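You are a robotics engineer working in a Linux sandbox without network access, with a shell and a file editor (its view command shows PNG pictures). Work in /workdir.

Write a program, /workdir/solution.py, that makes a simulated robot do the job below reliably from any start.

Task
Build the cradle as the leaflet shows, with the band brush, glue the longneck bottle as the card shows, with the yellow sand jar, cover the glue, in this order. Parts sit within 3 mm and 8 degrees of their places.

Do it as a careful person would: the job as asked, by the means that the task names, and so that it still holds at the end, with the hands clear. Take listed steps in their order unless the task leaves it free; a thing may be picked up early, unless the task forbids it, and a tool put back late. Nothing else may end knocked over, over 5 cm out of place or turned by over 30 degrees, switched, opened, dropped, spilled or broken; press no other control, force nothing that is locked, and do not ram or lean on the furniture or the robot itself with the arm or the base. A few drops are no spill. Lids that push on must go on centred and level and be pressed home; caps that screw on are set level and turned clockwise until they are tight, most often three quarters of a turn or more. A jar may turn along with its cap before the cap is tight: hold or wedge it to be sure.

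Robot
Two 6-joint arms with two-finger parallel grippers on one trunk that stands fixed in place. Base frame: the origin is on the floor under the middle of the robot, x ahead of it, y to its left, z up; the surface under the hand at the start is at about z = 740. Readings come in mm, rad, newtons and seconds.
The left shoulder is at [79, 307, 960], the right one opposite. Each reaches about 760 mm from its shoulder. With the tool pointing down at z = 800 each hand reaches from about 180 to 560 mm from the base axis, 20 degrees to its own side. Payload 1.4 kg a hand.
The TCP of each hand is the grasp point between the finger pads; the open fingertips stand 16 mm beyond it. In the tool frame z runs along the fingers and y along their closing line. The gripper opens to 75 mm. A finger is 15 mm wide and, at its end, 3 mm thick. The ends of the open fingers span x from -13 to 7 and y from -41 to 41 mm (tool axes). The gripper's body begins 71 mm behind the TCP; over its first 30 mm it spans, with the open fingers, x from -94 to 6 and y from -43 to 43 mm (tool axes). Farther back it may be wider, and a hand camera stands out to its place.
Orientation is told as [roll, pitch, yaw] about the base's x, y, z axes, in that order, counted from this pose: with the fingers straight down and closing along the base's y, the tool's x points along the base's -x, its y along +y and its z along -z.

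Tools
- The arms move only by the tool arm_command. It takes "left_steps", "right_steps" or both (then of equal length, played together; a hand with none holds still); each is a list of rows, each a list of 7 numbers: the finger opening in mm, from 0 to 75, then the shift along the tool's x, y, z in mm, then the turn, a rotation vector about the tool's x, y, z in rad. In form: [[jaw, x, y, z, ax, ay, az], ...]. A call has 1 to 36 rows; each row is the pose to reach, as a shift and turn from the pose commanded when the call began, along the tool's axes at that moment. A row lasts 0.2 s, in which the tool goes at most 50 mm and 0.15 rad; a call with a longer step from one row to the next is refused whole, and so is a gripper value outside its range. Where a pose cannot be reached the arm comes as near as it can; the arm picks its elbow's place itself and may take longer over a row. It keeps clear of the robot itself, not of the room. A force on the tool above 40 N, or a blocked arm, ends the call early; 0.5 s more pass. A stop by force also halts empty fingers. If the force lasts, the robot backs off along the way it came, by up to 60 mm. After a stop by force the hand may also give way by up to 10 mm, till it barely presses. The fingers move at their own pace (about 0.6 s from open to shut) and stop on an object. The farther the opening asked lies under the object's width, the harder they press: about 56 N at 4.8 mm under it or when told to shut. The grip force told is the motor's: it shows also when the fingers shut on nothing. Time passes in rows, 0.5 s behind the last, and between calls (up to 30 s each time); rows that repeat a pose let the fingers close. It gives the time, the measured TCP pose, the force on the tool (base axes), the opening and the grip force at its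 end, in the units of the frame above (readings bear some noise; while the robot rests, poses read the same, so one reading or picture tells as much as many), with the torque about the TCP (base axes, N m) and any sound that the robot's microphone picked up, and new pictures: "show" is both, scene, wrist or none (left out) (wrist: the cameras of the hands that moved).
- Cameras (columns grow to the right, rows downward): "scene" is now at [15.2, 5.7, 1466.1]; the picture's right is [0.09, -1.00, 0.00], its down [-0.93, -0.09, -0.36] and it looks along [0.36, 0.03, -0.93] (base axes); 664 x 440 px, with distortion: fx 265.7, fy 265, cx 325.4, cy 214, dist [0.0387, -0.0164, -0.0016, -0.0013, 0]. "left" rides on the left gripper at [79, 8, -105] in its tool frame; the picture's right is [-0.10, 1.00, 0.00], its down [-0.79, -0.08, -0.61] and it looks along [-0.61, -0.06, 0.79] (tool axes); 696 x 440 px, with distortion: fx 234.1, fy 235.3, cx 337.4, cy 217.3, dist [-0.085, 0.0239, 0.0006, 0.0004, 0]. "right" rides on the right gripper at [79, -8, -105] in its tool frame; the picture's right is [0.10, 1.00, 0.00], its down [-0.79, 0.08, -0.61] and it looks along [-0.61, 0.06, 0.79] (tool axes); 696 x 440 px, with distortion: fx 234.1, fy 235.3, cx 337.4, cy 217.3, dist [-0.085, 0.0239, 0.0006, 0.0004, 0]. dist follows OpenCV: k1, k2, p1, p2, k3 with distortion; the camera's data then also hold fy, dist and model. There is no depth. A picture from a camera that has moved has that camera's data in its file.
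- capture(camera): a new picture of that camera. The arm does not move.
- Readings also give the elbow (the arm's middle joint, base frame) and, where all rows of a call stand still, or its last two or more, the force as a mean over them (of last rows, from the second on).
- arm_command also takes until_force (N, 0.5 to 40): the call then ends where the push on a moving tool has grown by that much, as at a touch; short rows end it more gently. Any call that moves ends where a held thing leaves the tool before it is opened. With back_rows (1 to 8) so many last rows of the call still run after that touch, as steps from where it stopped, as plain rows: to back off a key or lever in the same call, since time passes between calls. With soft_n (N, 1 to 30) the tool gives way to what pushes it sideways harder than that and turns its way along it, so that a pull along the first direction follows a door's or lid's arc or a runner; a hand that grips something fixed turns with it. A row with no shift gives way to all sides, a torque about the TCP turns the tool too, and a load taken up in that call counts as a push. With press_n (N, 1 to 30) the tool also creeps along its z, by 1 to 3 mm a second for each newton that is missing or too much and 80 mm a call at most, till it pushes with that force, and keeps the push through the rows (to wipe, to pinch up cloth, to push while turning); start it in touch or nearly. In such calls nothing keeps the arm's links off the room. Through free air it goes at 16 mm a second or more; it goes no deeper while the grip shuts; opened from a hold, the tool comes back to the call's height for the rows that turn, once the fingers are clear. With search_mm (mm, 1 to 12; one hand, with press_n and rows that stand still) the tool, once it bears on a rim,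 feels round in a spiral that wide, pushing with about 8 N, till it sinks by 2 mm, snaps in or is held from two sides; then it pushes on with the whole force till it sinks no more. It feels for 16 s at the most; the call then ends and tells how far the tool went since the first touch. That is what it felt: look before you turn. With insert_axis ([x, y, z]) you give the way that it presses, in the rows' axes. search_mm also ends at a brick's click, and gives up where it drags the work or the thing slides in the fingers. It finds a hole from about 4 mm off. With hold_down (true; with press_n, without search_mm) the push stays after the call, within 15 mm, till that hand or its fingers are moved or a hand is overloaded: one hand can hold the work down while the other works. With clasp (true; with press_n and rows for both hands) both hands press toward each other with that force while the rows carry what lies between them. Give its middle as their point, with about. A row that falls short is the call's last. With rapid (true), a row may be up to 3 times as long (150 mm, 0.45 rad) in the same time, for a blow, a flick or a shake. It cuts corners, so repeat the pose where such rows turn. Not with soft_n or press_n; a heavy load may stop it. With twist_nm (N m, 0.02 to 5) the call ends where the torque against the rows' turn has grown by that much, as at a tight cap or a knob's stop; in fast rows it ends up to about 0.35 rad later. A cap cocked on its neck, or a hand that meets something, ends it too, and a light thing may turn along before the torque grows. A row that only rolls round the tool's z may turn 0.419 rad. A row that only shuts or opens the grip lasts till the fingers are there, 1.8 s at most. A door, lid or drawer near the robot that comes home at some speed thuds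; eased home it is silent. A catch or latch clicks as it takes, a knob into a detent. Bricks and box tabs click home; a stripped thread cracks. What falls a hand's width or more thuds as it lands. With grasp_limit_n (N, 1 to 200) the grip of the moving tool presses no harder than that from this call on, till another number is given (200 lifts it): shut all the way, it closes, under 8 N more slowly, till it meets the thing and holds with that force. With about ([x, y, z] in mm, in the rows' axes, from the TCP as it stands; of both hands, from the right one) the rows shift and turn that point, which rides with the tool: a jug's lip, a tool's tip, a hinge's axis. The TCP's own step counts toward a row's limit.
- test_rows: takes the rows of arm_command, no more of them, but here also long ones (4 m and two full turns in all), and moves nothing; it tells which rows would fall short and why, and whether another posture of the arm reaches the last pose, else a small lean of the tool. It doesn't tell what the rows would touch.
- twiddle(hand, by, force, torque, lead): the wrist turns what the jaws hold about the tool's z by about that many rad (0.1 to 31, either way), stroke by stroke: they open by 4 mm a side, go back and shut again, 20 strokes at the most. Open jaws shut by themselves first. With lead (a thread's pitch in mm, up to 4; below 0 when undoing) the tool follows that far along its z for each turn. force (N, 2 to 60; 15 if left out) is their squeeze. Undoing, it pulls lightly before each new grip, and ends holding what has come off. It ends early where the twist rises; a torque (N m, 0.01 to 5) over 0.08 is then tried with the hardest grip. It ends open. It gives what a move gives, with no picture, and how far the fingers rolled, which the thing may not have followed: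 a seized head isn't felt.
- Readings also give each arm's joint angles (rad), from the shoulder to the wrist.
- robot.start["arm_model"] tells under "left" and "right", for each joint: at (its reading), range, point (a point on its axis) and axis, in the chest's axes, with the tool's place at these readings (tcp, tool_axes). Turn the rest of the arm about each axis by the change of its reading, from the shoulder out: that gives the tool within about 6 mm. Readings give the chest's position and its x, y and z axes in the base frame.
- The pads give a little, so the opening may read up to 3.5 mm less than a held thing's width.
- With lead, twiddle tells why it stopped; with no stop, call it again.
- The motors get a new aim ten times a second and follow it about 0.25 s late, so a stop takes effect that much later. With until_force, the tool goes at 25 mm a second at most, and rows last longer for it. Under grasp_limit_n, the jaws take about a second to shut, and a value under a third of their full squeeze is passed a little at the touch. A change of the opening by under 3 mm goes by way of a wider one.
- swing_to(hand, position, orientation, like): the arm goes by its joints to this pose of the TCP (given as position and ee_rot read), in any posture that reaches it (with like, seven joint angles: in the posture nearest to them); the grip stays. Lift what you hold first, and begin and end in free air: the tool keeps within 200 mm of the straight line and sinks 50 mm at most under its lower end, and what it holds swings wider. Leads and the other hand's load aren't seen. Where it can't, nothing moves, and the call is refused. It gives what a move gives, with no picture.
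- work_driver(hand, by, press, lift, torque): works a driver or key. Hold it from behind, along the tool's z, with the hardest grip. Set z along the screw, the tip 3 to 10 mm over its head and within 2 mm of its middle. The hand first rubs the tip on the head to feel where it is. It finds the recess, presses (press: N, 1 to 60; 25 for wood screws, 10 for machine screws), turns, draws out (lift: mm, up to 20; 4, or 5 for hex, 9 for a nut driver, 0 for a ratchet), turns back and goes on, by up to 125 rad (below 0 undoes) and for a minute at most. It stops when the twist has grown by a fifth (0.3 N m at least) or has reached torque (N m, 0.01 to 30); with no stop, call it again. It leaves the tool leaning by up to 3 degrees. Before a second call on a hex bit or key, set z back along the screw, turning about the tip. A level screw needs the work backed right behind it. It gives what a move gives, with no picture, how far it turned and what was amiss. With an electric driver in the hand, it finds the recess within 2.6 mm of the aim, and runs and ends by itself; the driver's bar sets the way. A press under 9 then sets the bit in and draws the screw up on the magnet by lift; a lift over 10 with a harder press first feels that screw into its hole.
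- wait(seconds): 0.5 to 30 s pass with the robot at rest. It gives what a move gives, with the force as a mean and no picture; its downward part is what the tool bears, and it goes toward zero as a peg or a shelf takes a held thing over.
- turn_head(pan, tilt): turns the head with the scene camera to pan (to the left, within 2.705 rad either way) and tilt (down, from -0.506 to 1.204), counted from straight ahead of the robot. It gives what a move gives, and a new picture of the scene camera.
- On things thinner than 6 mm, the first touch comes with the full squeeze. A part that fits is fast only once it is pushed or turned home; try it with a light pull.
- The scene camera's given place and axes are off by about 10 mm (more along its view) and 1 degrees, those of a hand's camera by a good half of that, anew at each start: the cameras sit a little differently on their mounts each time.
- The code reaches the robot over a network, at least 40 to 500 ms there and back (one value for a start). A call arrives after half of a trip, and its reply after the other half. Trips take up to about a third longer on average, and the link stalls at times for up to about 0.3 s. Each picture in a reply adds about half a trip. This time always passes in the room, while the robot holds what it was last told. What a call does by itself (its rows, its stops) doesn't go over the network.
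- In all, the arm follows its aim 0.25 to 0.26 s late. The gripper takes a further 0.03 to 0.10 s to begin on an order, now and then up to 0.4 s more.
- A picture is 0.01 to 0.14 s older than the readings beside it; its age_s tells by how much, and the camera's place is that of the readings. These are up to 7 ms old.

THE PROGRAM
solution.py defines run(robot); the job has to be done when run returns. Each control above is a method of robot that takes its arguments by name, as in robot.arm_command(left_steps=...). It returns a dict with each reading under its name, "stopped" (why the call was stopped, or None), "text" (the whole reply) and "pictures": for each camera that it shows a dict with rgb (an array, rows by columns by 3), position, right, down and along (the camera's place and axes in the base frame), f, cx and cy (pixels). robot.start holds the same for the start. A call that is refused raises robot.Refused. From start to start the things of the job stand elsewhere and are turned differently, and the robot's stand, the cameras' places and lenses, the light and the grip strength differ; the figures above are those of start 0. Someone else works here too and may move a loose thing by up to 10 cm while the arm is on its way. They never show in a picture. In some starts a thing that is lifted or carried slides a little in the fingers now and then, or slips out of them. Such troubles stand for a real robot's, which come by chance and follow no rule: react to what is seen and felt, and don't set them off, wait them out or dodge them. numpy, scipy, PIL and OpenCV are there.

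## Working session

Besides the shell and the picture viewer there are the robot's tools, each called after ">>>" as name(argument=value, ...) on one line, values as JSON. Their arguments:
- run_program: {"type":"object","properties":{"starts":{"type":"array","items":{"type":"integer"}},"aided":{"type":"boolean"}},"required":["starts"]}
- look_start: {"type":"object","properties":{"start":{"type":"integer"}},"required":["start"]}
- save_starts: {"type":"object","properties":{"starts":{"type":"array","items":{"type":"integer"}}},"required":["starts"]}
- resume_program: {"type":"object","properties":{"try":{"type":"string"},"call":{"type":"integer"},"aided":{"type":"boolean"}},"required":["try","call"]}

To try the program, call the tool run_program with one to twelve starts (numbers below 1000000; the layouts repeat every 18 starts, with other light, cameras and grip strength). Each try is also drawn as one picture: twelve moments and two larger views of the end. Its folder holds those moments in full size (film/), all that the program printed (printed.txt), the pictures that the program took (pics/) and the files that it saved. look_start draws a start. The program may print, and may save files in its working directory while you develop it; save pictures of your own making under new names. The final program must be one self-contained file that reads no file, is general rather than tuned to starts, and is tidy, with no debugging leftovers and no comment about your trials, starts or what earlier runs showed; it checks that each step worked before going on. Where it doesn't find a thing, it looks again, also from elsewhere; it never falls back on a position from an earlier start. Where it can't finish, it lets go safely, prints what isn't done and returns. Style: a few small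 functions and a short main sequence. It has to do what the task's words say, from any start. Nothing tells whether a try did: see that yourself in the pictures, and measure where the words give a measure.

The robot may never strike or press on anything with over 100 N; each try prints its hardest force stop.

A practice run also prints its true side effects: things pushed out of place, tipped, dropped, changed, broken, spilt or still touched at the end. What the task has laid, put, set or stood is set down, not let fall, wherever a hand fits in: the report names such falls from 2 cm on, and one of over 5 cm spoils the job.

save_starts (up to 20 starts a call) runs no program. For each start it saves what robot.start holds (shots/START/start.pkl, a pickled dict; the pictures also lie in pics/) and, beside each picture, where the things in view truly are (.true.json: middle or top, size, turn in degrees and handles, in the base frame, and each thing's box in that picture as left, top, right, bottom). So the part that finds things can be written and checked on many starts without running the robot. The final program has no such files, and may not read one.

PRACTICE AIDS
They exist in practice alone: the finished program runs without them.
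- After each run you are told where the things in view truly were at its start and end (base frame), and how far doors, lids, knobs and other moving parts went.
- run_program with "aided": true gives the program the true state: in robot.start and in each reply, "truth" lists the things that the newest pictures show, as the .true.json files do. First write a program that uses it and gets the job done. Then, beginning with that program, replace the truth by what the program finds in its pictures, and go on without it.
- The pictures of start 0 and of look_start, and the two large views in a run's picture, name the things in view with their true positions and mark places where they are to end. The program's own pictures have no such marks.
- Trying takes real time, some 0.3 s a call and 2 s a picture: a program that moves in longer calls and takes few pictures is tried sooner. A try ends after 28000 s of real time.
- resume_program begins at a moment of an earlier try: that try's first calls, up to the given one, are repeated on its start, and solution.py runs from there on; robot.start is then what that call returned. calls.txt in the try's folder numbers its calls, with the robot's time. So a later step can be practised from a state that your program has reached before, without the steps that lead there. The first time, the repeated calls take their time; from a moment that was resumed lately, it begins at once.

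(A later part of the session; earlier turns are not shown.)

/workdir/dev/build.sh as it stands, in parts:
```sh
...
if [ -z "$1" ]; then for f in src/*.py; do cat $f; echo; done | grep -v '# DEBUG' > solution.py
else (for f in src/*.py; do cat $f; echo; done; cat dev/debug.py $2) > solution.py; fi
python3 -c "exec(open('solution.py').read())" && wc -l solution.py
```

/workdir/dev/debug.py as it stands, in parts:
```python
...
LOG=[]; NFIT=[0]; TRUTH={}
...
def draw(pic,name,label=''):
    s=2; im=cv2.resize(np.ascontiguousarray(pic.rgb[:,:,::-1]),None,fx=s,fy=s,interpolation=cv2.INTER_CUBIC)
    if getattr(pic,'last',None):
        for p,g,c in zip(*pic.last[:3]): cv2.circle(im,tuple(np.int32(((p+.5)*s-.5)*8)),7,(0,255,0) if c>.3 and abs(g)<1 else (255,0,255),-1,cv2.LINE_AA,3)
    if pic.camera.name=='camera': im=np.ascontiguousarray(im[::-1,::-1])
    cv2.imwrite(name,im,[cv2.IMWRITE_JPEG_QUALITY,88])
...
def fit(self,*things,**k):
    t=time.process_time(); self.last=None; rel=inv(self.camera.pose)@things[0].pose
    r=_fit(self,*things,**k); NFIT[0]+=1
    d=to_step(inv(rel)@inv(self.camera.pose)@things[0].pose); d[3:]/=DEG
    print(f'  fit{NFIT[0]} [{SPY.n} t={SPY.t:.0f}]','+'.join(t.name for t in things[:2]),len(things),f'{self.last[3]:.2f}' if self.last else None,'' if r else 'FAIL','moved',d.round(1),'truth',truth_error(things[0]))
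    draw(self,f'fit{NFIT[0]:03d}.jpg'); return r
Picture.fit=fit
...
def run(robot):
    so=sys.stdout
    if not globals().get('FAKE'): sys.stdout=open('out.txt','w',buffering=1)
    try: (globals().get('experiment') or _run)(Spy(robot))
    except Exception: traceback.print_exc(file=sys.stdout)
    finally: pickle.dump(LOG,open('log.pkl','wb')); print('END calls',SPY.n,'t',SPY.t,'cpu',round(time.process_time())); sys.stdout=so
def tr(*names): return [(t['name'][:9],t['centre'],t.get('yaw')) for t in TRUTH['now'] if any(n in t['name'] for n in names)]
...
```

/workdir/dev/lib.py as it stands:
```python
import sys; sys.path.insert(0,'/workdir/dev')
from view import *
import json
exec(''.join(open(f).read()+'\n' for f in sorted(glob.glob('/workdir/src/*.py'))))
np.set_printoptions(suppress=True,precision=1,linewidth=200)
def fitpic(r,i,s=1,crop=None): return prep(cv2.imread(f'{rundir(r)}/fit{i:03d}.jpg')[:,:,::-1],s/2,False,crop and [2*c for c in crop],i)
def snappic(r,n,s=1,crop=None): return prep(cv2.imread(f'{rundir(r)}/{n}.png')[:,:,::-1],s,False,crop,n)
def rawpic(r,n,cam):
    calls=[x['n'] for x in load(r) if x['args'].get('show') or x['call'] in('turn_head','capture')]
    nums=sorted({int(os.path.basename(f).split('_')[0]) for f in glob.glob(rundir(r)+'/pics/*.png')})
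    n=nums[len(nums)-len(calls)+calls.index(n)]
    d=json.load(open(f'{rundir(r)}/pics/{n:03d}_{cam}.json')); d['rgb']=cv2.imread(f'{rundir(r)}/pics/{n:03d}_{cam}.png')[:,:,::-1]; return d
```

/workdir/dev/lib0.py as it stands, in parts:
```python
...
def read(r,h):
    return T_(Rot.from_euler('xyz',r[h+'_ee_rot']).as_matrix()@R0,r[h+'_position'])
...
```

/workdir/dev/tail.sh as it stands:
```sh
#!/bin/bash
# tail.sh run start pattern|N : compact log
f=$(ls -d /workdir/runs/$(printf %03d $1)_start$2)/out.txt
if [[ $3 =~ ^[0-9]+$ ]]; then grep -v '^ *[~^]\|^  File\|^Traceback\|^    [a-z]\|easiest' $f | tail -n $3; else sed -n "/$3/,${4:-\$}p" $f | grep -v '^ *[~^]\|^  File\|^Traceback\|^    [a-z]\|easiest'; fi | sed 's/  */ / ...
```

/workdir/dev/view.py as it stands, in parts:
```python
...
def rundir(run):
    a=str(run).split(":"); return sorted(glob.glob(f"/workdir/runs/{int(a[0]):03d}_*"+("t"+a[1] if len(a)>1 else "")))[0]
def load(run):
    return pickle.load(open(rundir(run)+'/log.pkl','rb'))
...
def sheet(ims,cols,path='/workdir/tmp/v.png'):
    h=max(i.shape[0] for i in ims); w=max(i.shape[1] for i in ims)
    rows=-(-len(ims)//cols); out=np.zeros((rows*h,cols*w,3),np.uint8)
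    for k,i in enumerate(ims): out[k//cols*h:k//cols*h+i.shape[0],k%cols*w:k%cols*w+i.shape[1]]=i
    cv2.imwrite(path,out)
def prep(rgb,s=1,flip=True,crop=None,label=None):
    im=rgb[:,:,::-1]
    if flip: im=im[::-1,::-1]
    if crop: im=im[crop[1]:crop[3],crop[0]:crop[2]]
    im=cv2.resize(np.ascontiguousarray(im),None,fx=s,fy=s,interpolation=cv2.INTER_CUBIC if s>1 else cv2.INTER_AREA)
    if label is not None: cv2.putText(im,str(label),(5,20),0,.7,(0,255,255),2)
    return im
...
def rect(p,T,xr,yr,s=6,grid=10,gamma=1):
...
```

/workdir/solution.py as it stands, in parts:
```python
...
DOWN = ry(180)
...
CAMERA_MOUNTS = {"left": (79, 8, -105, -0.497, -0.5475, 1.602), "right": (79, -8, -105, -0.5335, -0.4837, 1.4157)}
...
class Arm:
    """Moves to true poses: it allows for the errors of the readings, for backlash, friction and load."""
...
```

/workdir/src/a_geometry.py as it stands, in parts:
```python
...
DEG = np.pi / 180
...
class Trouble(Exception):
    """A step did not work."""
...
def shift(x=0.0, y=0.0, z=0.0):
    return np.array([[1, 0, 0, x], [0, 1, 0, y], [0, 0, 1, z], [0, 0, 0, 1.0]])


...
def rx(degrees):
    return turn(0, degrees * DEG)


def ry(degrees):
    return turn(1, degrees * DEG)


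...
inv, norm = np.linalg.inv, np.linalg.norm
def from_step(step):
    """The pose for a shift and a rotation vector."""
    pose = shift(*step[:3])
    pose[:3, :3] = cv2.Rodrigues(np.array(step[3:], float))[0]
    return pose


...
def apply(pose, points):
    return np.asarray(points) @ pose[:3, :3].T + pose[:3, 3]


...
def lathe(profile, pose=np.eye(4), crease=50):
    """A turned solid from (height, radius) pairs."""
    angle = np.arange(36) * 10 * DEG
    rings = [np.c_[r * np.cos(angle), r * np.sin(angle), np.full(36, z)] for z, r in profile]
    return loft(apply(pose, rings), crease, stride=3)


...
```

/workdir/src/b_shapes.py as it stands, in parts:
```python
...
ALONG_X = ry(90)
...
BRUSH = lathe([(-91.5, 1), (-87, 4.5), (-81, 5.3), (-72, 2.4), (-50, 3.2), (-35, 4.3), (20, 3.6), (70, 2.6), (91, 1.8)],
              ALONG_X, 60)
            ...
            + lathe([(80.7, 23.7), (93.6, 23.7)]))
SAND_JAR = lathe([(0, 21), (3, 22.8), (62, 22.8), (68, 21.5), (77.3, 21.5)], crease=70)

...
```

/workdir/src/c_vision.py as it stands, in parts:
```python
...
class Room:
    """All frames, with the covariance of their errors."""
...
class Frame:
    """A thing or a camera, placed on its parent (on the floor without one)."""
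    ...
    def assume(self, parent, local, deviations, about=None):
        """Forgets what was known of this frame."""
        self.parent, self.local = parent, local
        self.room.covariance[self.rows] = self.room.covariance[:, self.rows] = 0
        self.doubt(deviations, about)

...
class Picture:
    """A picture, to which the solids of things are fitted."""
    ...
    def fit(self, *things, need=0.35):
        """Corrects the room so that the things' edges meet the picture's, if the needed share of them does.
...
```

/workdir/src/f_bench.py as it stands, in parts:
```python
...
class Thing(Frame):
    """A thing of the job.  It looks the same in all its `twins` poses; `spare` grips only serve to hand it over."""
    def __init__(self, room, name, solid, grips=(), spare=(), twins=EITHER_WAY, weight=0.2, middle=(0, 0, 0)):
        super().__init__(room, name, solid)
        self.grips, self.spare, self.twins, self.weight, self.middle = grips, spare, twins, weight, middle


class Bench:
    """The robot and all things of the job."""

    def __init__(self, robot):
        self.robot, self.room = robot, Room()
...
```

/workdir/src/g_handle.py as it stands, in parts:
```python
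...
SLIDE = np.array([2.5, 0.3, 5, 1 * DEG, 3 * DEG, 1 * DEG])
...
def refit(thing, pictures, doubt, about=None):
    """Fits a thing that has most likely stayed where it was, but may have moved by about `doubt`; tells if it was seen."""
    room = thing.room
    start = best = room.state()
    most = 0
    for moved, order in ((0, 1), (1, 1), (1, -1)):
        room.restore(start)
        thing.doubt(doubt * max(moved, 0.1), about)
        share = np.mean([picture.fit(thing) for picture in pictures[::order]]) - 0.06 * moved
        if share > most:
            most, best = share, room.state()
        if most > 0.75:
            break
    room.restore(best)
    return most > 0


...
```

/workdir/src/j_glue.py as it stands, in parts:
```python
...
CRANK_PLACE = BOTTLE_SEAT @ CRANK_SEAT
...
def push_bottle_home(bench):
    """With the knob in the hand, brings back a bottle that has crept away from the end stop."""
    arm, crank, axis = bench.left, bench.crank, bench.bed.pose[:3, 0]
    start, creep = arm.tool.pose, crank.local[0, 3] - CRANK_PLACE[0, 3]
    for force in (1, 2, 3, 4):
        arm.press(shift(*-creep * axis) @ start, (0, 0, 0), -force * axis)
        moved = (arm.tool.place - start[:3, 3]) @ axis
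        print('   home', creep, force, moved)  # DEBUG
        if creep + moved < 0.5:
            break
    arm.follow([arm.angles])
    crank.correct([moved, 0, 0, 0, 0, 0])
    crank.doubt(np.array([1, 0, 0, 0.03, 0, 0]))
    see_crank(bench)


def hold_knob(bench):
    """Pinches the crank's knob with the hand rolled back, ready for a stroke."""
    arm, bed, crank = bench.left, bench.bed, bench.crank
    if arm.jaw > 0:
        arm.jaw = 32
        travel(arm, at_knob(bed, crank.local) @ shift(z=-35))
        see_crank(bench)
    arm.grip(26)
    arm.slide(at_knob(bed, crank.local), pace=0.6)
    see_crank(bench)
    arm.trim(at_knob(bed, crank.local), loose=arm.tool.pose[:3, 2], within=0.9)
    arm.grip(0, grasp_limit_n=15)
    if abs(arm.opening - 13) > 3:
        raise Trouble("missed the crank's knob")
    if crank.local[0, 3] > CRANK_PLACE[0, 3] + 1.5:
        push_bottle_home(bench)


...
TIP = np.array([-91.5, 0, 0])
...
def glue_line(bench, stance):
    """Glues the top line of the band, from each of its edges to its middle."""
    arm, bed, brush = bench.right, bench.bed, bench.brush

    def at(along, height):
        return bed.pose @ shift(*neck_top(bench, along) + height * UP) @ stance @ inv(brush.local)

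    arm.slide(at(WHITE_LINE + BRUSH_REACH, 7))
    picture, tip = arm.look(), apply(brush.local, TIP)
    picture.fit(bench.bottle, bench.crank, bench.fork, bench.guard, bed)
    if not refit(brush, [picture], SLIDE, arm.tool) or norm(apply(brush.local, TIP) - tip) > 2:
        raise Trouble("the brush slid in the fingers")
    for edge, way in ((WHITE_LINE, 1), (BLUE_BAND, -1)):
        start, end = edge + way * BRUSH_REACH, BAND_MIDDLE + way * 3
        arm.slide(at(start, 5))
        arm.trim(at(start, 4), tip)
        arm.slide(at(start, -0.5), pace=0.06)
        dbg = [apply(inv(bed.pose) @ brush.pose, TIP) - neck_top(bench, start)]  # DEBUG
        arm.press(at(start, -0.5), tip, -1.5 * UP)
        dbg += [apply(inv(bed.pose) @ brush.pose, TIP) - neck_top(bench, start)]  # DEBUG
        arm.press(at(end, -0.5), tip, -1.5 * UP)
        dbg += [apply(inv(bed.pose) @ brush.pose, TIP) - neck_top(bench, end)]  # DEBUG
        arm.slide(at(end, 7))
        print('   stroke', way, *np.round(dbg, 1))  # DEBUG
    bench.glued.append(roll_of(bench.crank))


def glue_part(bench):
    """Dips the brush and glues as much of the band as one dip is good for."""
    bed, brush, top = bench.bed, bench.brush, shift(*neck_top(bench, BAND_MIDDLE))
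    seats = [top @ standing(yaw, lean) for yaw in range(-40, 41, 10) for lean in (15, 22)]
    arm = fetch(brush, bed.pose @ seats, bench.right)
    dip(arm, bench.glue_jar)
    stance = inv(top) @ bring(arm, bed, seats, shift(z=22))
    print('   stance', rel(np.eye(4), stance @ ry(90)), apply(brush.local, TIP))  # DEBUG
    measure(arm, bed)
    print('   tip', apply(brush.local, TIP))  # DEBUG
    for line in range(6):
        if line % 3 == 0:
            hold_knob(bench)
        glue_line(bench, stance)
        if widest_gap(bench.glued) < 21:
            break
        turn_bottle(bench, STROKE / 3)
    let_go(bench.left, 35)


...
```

View /workdir/tmp/v.png

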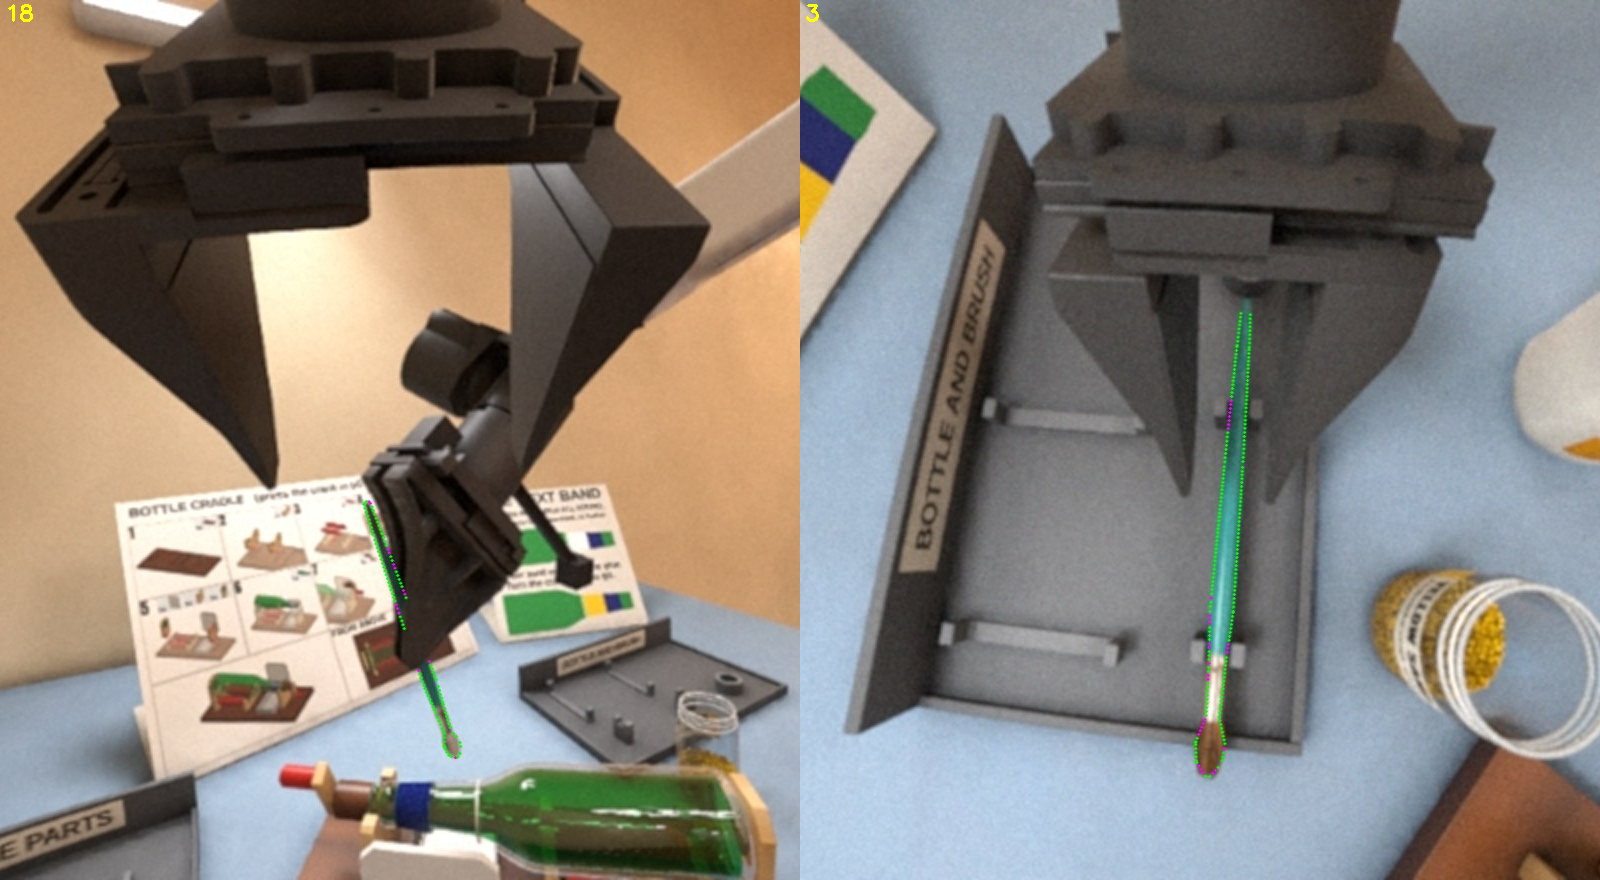

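```bash
cd /workdir && cat > tmp/t.py <<'E'
exec(open('dev/lib.py').read())
ims=[]
for call,back in ((6,0),(13,0),(29,0),(46,0)):
    d=rawpic(23,call,'right'); room=Room(); cam=Frame(room,'camera'); cam.assume(None,from_step(CAMERA_MOUNTS['right']),np.zeros(6))
    th=Thing(room,'brush',BRUSH); th.assume(None,inv(shift(-6)@ry(25)@shift(z=3)@DOWN),np.array([3,3,1,0,.01,.03]))
    p=Picture(cam,d); print(p.fit(th),apply(th.pose,(-91.5,0,0)))
    T=inv(cam.pose)@th.pose; e=inv(T)[:3,3]; T=T@rx(-np.arctan2(e[1],e[2])/DEG)
    ims.append(rect(d,T,(-100,0),(-10,10),14,5))
sheet(ims,1)
E
python3 tmp/t.py
```

```text
0.5466237942122186 [75.5 -6.5 39.3]
0.4758842443729904 [74.9 -3.6 38.4]
0.483974358974359 [74.6 -4.7 37.9]
0.5143769968051118 [75.1 -4.8 38.2]
```

View /workdir/tmp/v.png

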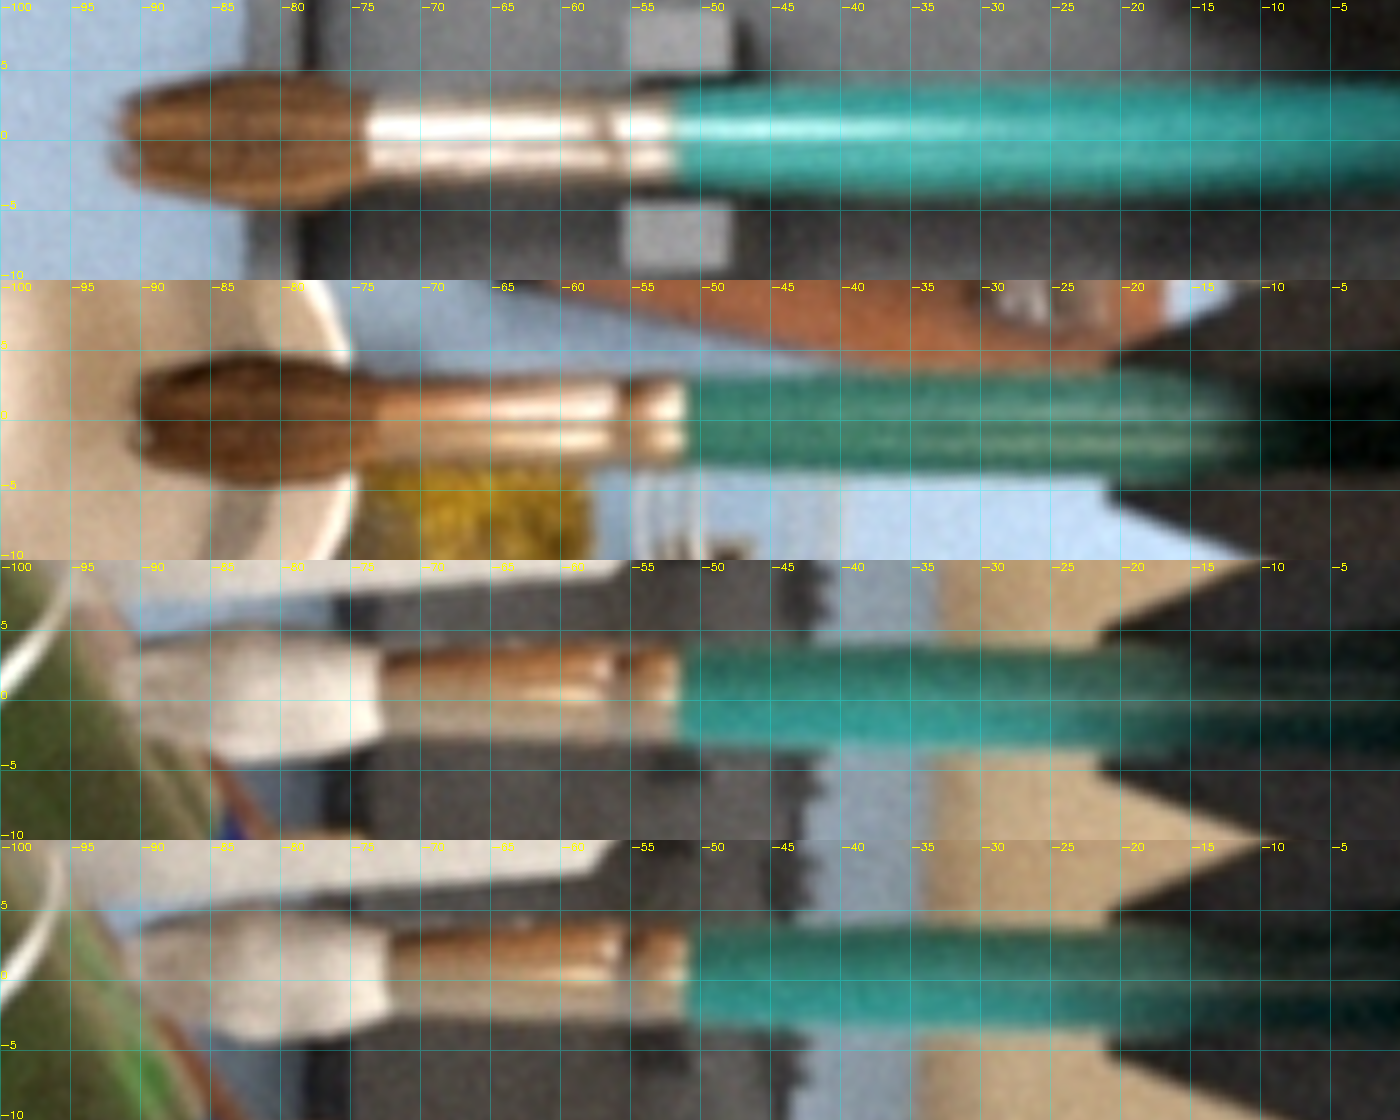

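```bash
cd /workdir && python3 -c "
import json
for n in (0,5,7):
  for t in json.load(open(f'tmp/true{n}.json')):
    if n==0 or 'jar' in t['name']: print({k:v for k,v in t.items() if k not in('box',)})
" | cut -c1-250; python3 -c "
exec(open('dev/lib.py').read())
ims=[prep(rawpic(23,13,'right')['rgb'],4,True,(280,330,420,440)),prep(rawpic(23,4,'right')['rgb'],2,True,(440,150,696,400))]
sheet(ims,2)
"
```

```text
{'name': 'cradle bed', 'centre': [345.0, 105.0, 748.0], 'size': [300.0, 144.0, 16.0], 'yaw': -90.0, 'tilt': 0, 'foot_top_z': [740.0, 756.0]}
{'name': 'roller cheek', 'centre': [419.0, 502.0, 767.0], 'size': [9.0, 90.0, 42.0], 'yaw': -93.0, 'tilt': 0, 'foot_top_z': [746.0, 788.0]}
{'name': 'roller cheek', 'centre': [416.0, 447.0, 767.0], 'size': [9.0, 90.0, 42.0], 'yaw': -93.0, 'tilt': 0, 'foot_top_z': [746.0, 788.0]}
{'name': 'rubber roller', 'centre': [237.0, 478.0, 762.0], 'size': [22.0, 22.0, 108.0], 'yaw': -5.0, 'tilt': 90, 'foot_top_z': [751.0, 773.0]}
{'name': 'rubber roller', 'centre': [292.0, 476.0, 762.0], 'size': [22.0, 22.0, 108.0], 'yaw': -5.0, 'tilt': 90, 'foot_top_z': [751.0, 773.0]}
{'name': 'end stop', 'centre': [413.0, 392.0, 789.0], 'size': [12.0, 48.0, 86.0], 'yaw': -93.0, 'tilt': 0, 'foot_top_z': [746.0, 832.0]}
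{'name': 'neck fork', 'centre': [410.0, 333.0, 780.0], 'size': [9.0, 60.0, 69.0], 'yaw': -93.0, 'tilt': 0, 'foot_top_z': [746.0, 815.0]}
{'name': 'catch pan', 'centre': [298.0, 345.0, 757.0], 'size': [62.0, 104.0, 22.0], 'yaw': 120.0, 'tilt': 0, 'foot_top_z': [746.0, 768.0]}
{'name': 'sand guard', 'centre': [340.0, 473.0, 794.0], 'size': [74.0, 5.0, 96.0], 'yaw': -93.0, 'tilt': 0, 'foot_top_z': [746.0, 842.0]}
{'name': 'longneck bottle', 'centre': [420.0, -193.0, 779.0], 'size': [60.0, 60.0, 228.0], 'yaw': 111.0, 'tilt': 90, 'foot_top_z': [749.0, 809.0]}
{'name': 'crank cork', 'centre': [363.0, -313.0, 759.0], 'size': [48.0, 24.0, 74.0], 'yaw': -72.0, 'tilt': 90, 'foot_top_z': [745.0, 772.0]}
{'name': 'band brush', 'centre': [346.0, -154.0, 765.0], 'size': [183.0, 10.0, 10.0], 'yaw': 91.0, 'tilt': 1, 'foot_top_z': [760.0, 771.0]}
{'name': 'yellow sand jar', 'centre': [211.0, 71.0, 779.0], 'size': [47.0, 47.0, 78.0], 'yaw': -146.0, 'tilt': 0, 'foot_top_z': [740.0, 818.0]}
{'name': 'cradle parts tray', 'centre': [339.0, 411.0, 761.0], 'size': [260.0, 300.0, 42.0], 'yaw': -93.0, 'tilt': 0, 'foot_top_z': [740.0, 782.0]}
{'name': 'bottle and brush tray', 'centre': [392.0, -196.0, 761.0], 'size': [260.0, 160.0, 42.0], 'yaw': -89.0, 'tilt': 0, 'foot_top_z': [740.0, 782.0]}
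{'name': 'glue jar', 'centre': [210.0, -257.0, 787.0], 'size': [67.0, 67.0, 94.0], 'yaw': 96.0, 'tilt': 0, 'foot_top_z': [740.0, 833.0]}
{'name': 'yellow sand jar', 'centre': [387.0, -176.0, 779.0], 'size': [47.0, 47.0, 78.0], 'yaw': 75.0, 'tilt': 0, 'foot_top_z': [740.0, 818.0]}
{'name': 'glue jar', 'centre': [315.0, -280.0, 787.0], 'size': [67.0, 67.0, 94.0], 'yaw': 110.0, 'tilt': 0, 'foot_top_z': [740.0, 833.0]}
{'name': 'yellow sand jar', 'centre': [360.0, -198.0, 779.0], 'size': [47.0, 47.0, 78.0], 'yaw': -64.0, 'tilt': 0, 'foot_top_z': [740.0, 818.0]}
{'name': 'glue jar', 'centre': [389.0, -383.0, 787.0], 'size': [67.0, 67.0, 94.0], 'yaw': 62.0, 'tilt': 0, 'foot_top_z': [740.0, 833.0]}
```

View /workdir/tmp/v.png

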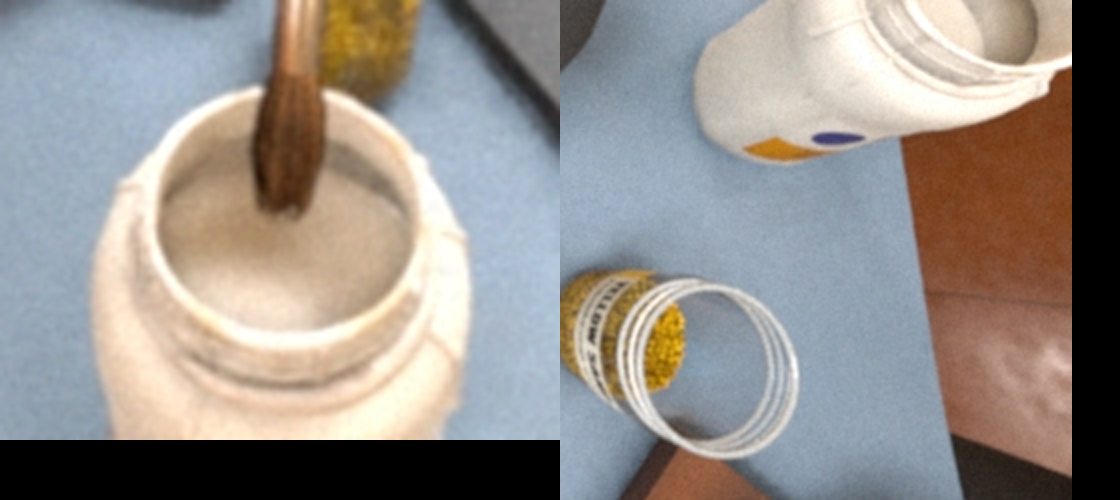

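```bash
cd /workdir && cat > dev/sub.py <<'E'
def sub(f,a,b):
    f='/workdir/'+f; s=open(f).read(); assert s.count(a)==1,(f,a,s.count(a)); open(f,'w').write(s.replace(a,b))
def between(f,a,b,new):
    f='/workdir/'+f; s=open(f).read(); i=s.index(a); j=s.index(b,i) if b else len(s); open(f,'w').write(s[:i]+new+s[j:])
E
python3 - <<'E'
exec(open('dev/sub.py').read())
between('src/b_shapes.py','BRUSH =','SAND_JAR','''BRUSH = (lathe([(-91.5, 2), (-88, 3.6), (-82, 4.7), (-77, 4.3), (-73.3, 3)], ALONG_X) + lathe([(-73.3, 2.9), (-51.5, 3.3)], ALONG_X)
         + lathe([(-51.5, 3.4), (-35, 3.8), (-10, 3.8), (20, 3.5), (70, 2.5), (91, 1.8)], ALONG_X))
GLUE_JAR = (lathe([(0, 30), (5, 32.4), (45, 32), (62, 33.4), (72, 33.4), (78, 30), (81, 24.3)], crease=80)
            + lathe([(81, 24.3), (93.6, 24.3)]))
''')
sub('src/g_handle.py','picture.fit(thing) for picture','picture.fit(*thing.with_load()) for picture')
sub('src/f_bench.py','''grips, spare, twins, weight, middle

''','''grips, spare, twins, weight, middle

    def with_load(self):
        """The thing and all that it bears."""
        return [self] + [part for other in self.room.frames if other.parent is self for part in other.with_load()]

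''')
sub('src/j_glue.py','''    """With the knob in the hand, brings back a bottle that has crept away from the end stop."""''','''    """With the knob in the hand, brings back a bottle that has crept along its axis."""''')
sub('src/j_glue.py','''    for force in (1, 2, 3, 4):
''','''    for force in np.sign(creep) * np.arange(5):
''')
sub('src/j_glue.py','if creep + moved < 0.5:','if np.sign(creep) * (creep + moved) < 0.5:')
sub('src/j_glue.py','if crank.local[0, 3] > CRANK_PLACE[0, 3] + 1.5:','if abs(crank.local[0, 3] - CRANK_PLACE[0, 3]) > 1.5:')
sub('src/j_glue.py','''    picture.fit(bench.bottle, bench.crank, bench.fork, bench.guard, bed)
    if not refit(brush, [picture], SLIDE, arm.tool) or norm(apply(brush.local, TIP) - tip) > 2:
        raise Trouble("the brush slid in the fingers")
''','''    picture.fit(bench.bottle, bench.crank, bench.fork, bench.guard, bed)
    if not refit(brush, [picture], SLIDE, arm.tool) or norm(apply(brush.local, TIP) - tip) > 3:
        raise Trouble("the brush slid in the fingers")
''')
sub('src/j_glue.py','range(-40, 41, 10) for lean','range(20, 51, 10) for lean')
sub('dev/debug.py',"    draw(self,f'fit","    FITS[NFIT[0]]=dict(call=SPY.n,cam=getattr(self,'who',None),camera=self.camera.pose,poses=[(f.name,f.pose) for f in self.room.frames if isinstance(f,Thing) and f.local is not None])\n    draw(self,f'fit")
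sub('dev/debug.py',"LOG=[];","FITS={}; LOG=[];")
sub('dev/debug.py',"finally: pickle","finally: pickle.dump(FITS,open('fits.pkl','wb')); pickle")
E
cat >> dev/debug.py <<'E'
_look=Arm.look
def look(self): p=_look(self); p.who=(self.name,SPY.n); return p
Arm.look=look
E
dev/build.sh debug dev/e9.py && time python3 dev/fake.py 5 | tail -3
```

```text
1518 solution.py
CHECKPOINT V6 call 429 t 727.1500000000026
   turned [  0.37   1.55  -0.35 -52.2    0.02   0.14]
END calls 430 t 731.1000000000026 cpu 13
real	0m12.548s
user	0m12.618s
sys	0m0.116s
```

>>> resume_program(try="013_start23", call=332, aided=true)

```text
start 23: the program ran to its end; ended at 1009 s after 167 calls; force stops 0; side effects: cradle crank is still touched; picture: runs/024_start23/film.png
truly, at the start (base frame, mm): cradle bed middle [387.0, 42.0, 748.0], turned 87.0 degrees; roller cheek middle [489.0, 447.0, 767.0], turned -87.0 degrees; roller cheek middle [491.0, 392.0, 767.0], turned -87.0 degrees; rubber roller middle [311.0, 406.0, 762.0], turned -48.0 degrees; rubber roller middle [365.0, 409.0, 762.0], turned -48.0 degrees; end stop middle [494.0, 337.0, 789.0], turned -87.0 degrees; neck fork middle [497.0, 277.0, 780.0], turned -87.0 degrees; catch pan middle [349.0, 278.0, 757.0], turned -87.0 degrees; sand guard middle [413.0, 411.0, 794.0], turned -87.0 degrees; longneck bottle middle [543.0, -253.0, 779.0], turned 106.0 degrees; crank cork middle [355.0, -425.0, 751.0], turned 106.0 degrees; band brush middle [470.0, -212.0, 765.0], turned 90.0 degrees; yellow sand jar middle [387.0, -175.0, 779.0], turned 75.0 degrees; glue jar middle [315.0, -280.0, 787.0], turned 110.0 degrees; cradle parts tray middle [418.0, 349.0, 761.0], turned -87.0 degrees; bottle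 and brush tray middle [515.0, -255.0, 761.0], turned -90.0 degrees
truly, at the end (base frame, mm): cradle bed middle [383.0, 24.0, 748.0], turned 56.0 degrees; roller cheek middle [318.0, -74.0, 767.0], turned -124.0 degrees; roller cheek middle [370.0, 3.0, 767.0], turned -124.0 degrees; rubber roller middle [323.0, -22.0, 776.0], turned 145.0 degrees; end stop middle [307.0, -89.0, 789.0], turned -124.0 degrees; neck fork middle [433.0, 99.0, 780.0], turned -124.0 degrees; catch pan middle [407.0, 59.0, 757.0], turned -124.0 degrees; sand guard middle [353.0, 95.0, 794.0], turned 56.0 degrees; longneck bottle middle [375.0, 12.0, 809.0], turned -34.0 degrees; crank cork middle [444.0, 131.0, 801.0], turned 146.0 degrees; band brush middle [393.0, 71.0, 919.0], turned -75.0 degrees; yellow sand jar middle [387.0, -175.0, 779.0], turned 75.0 degrees; cradle parts tray middle [418.0, 349.0, 761.0], turned -87.0 degrees; bottle cradle leaflet middle [757.0, 84.0, 873.0], turned -75.0 degrees; glue jar middle [315.0, -280.0, 787.0], turned 110.0 degrees; bottle and brush tray middle [515.0, -255.0, 761.0], turned -90.0 degrees
```

```bash
cd /workdir && dev/tail.sh 24 23 200 | grep -v 'fit.*\(bed\|crank\|jar\)' | cut -c1-150; python3 -c "
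exec(open('dev/lib.py').read())
import re
L=[int(m) for m in re.findall(r'fit(\d+) .* bottle\+crank',open(rundir(24)+'/out.txt').read())]; n=len(glob.glob(rundir(24)+'/fit*.jpg'))
ims=[fitpic(24,i,2,(250,290,450,440)) for i in (L+[n-2,n-1,n])[-12:]]
sheet(ims,4)
"
```

```text
 fit1 [2] brush+bottle tray 2 0.81 [0.6 -0.3 0.2 0.1 0 -0.1] T [-2.3 4.2 -0.2]
 fit2 [2] brush 1 0.80 [0.3 0 -0.1 0 0 0 ] T [-2.3 4.6 -0.2]
 fit3 [4] brush 1 0.78 [0.4 0.4 0.1 0 0.1 -0.1] T [-2.4 4.8 -0.2]
 fit4 [6] brush 1 0.68 [0.6 0.1 0.2 0 0 0.1] T [-2.4 5 -0.2]
 fit8 [11] brush 1 0.75 [0.4 -0.4 0.7 0.1 0.9 0.4] T [-2.7 3.8 -0.3]
 fit9 [11] brush 1 0.78 [1.1 -0.4 0.7 0 4.2 0.3] T [-2.8 4.1 -0.9]
 fit10 [11] brush 1 0.79 [1.1 -0.4 0.8 0 4.1 0.3] T [-2.8 4.1 -0.9]
 bristles [84.58 54.33 31.25] [196.58 176.42 157.33]
 stance [18.14 15.22 88.38 -5.24 14.38 39.77] [78.17 -0.09 37.49]
 fit17 [18] brush 1 0.73 [0.4 0 0.1 0 0.5 0 ] T [-2.3 2 -2 ]
 fit18 [18] brush 1 0.90 [-0.5 -0.1 -0.5 0 -0.9 0 ] T [-2.2 1.7 -1.5]
 tip [77.83 -0.04 38.19]
 crank [-4.48 0.49 -0.35 59.94 -1.37 0.09] [array([-20.2, -0.4, 0 ]), array([117.3, 6.7, 10 ])]
 crank [-4.46 0.42 -0.48 59.75 -1.25 0.15] [array([-20.2, -0.4, 0 ]), array([117.3, 6.7, 10 ])]
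 home -4.457153822197853 0 1.7043267398287503
 home -4.457153822197853 -1 2.798711129671838
 home -4.457153822197853 -2 8.174837351482665
 crank [3.6 0.55 -0.44 59.49 -1.15 0.26] [array([-11.6, -0.6, 0 ]), array([125.3, 7.3, 10 ])]
 fit28 [34] brush 1 0.76 [0 0 0.1 0.1 0 0 ] T [-2.3 2.5 -1.7]
 stroke 1 [2.4 0.3 1.5] [2.3 0.4 1.1] [-4.7 2 2.4]
 stroke -1 [2.5 -1.2 1.6] [2.7 -0.5 1.3] [7.8 0.8 1 ]
 turned [0.26 -0.45 0.37 -17.01 0.34 -0.44]
 fit30 [50] brush 1 0.76 [0.1 0 0.2 0 0.1 0 ] T [-2.9 1.7 -1.5]
 stroke 1 [1.7 1.1 0.7] [2.3 1 0.9] [-4.5 1.5 1.3]
 stroke -1 [1.3 -0.6 1.8] [1 -0.9 0.7] [6.2 1.2 1 ]
 turned [-0.21 0.56 -0.73 -16.97 -0.21 -0.3 ]
 fit32 [68] brush 1 0.70 [0 0 0.2 0 0.1 0.1] T [-2.6 1.8 -1.9]
 fit33 [68] brush 1 0.70 [0.7 0.1 1 0 2 0.2] T [-2.6 2.5 -2.8]
 fit34 [68] brush 1 0.71 [0.7 0.1 1.1 0.1 1.7 0.3] T [-2.6 2.6 -2.8]
 stroke 1 [2.5 0.8 1.4] [1.9 1.6 1.2] [-5.3 2.7 0.2]
 stroke -1 [0.6 -0.7 1.7] [0.9 -0.7 1.1] [6 2.4 0.5]
 turned [1.41 0.77 0.49 -17.19 0.11 0.21]
 crank [4.93 0.5 -0.65 9.62 0.1 0.22] [array([-10 , 0.5, 0 ]), array([127.2, 13.4, 1 ])]
 home 4.930475885562714 0 -0.7424363036724463
 home 4.930475885562714 1 -2.352035675611779
 home 4.930475885562714 2 -3.190779339688206
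 home 4.930475885562714 3 -5.086925892541624
 crank [0.52 0.75 -0.68 8.91 0.13 0.28] [array([-14.4, -0.1, 0 ]), array([123.1, 14.3, 2 ])]
 fit40 [94] brush 1 0.72 [0 0 0.1 0 0 0 ] T [-2.6 1.9 -1.5]
 fit41 [94] brush 1 0.70 [0.7 -0.1 1.9 0 1 0 ] T [-2.8 3.4 -2.6]
 fit42 [94] brush 1 0.72 [0.7 -0.1 1.8 0 1.2 0 ] T [-2.8 3.3 -2.6]
 stroke 1 [1.9 -0.2 1.9] [1.5 0 1.3] [-4.3 1.9 0.7]
 stroke -1 [0.7 0.1 1.6] [0.7 0.4 0.8] [5.6 2.8 0.5]
 turned [1.2 -1.36 -0.28 -17.62 0.01 0.22]
 fit44 [108] brush 1 0.72 [0.1 0 0.2 0 0.1 0 ] T [-2.8 2.2 -2.5]
 fit45 [108] brush 1 0.73 [0.6 0 1.1 0 1.5 0 ] T [-3 2.9 -3.3]
 fit46 [108] brush 1 0.71 [0.6 0 1 0 1.6 0 ] T [-3 2.8 -3.2]
 stroke 1 [1.9 1.1 2.3] [1.1 1.5 0.7] [-5.8 2.9 0.9]
 stroke -1 [3.2 0.5 2.4] [2.3 0.8 0.7] [6.2 2.1 0.8]
 turned [1.24 -0.35 -0.07 -17.16 -0.11 0.1 ]
 fit48 [125] brush 1 0.68 [0.1 0 0.2 0 0.1 0 ] T [-2.2 2.1 -1.8]
 fit49 [125] brush 1 0.70 [0.5 0 0.1 0 2.4 0 ] T [-2.2 2 -2.2]
 fit50 [125] brush 1 0.69 [0.5 0 0.2 0 1.7 0 ] T [-2.2 2.1 -2.2]
 stroke 1 [3.6 1.5 1.9] [3.5 1.6 1.5] [-4 3.4 1.4]
 stroke -1 [0.9 0.6 1.8] [0.6 0.2 0.7] [5.8 2.5 1.2]
 turned [0.51 -0.58 0.9 -17.17 0.01 0.26]
glued [59 42 26 9 -7 -23.]
 fit54 [145] brush 1 0.73 [0.1 0 0.3 0 0.3 -0.1] T [-2.4 2.5 -1.4]
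 fit55 [145] brush 1 0.73 [0.3 -0.1 -0.7 0 2.6 -0.2] T [-2.8 3.3 -1.1]
 fit56 [145] brush 1 0.73 [0.3 -0.1 -0.6 0 2.4 -0.2] T [-2.8 3.3 -1.2]
 bristles [168.58 148.08 128.17] [195.08 176.25 157.08]
 stance [15.22 18.14 88.38 -6.54 14.03 49.71] [78.57 -0.34 35.46]
 fit63 [152] brush 1 0.68 [0.1 0 0.2 0 0.2 -0.1] T [-2.6 2.9 -2.1]
 fit64 [152] brush 1 0.85 [-0.4 -0.1 -0.7 0 -0.7 0 ] T [-2.5 2.4 -1.6]
 tip [78.26 -0.15 36.46]
 crank [3.78 -0.46 -0.08 -40.45 -0.01 0.12] [array([-10.8, -0.1, 0 ]), array([126.4, 9.3, -8 ])]
 crank [3.87 -0.44 -0.09 -40.82 0 0.11] [array([-10.8, -0.1, 0 ]), array([126.4, 9.3, -8 ])]
 home 3.8704265322646876 0 -0.35541396948147175
 home 3.8704265322646876 1 -2.17305720069214
 home 3.8704265322646876 2 -2.9532586995072214
 home 3.8704265322646876 3 -4.144331746316212
 crank [0.29 -0.39 -0.1 -40.7 0.01 0.13] [array([-14.4, -0.1, 0 ]), array([122.8, 9.3, -8 ])]
 fit72 [167] brush 1 0.66 [0 0 0.2 0 0.1 0 ] T [-2.5 1.9 -2.2]
 fit73 [167] brush 1 0.77 [1.5 -0.1 1.6 0 4.6 -0.2] T [-2.8 2.8 -3.9]
 fit74 [167] brush 1 0.78 [1.5 -0.1 1.4 0 4.9 -0.2] T [-2.8 2.7 -3.9]
<run_path>.Trouble: the brush slid in the fingers
END calls 167 t 1009 cpu 17
```

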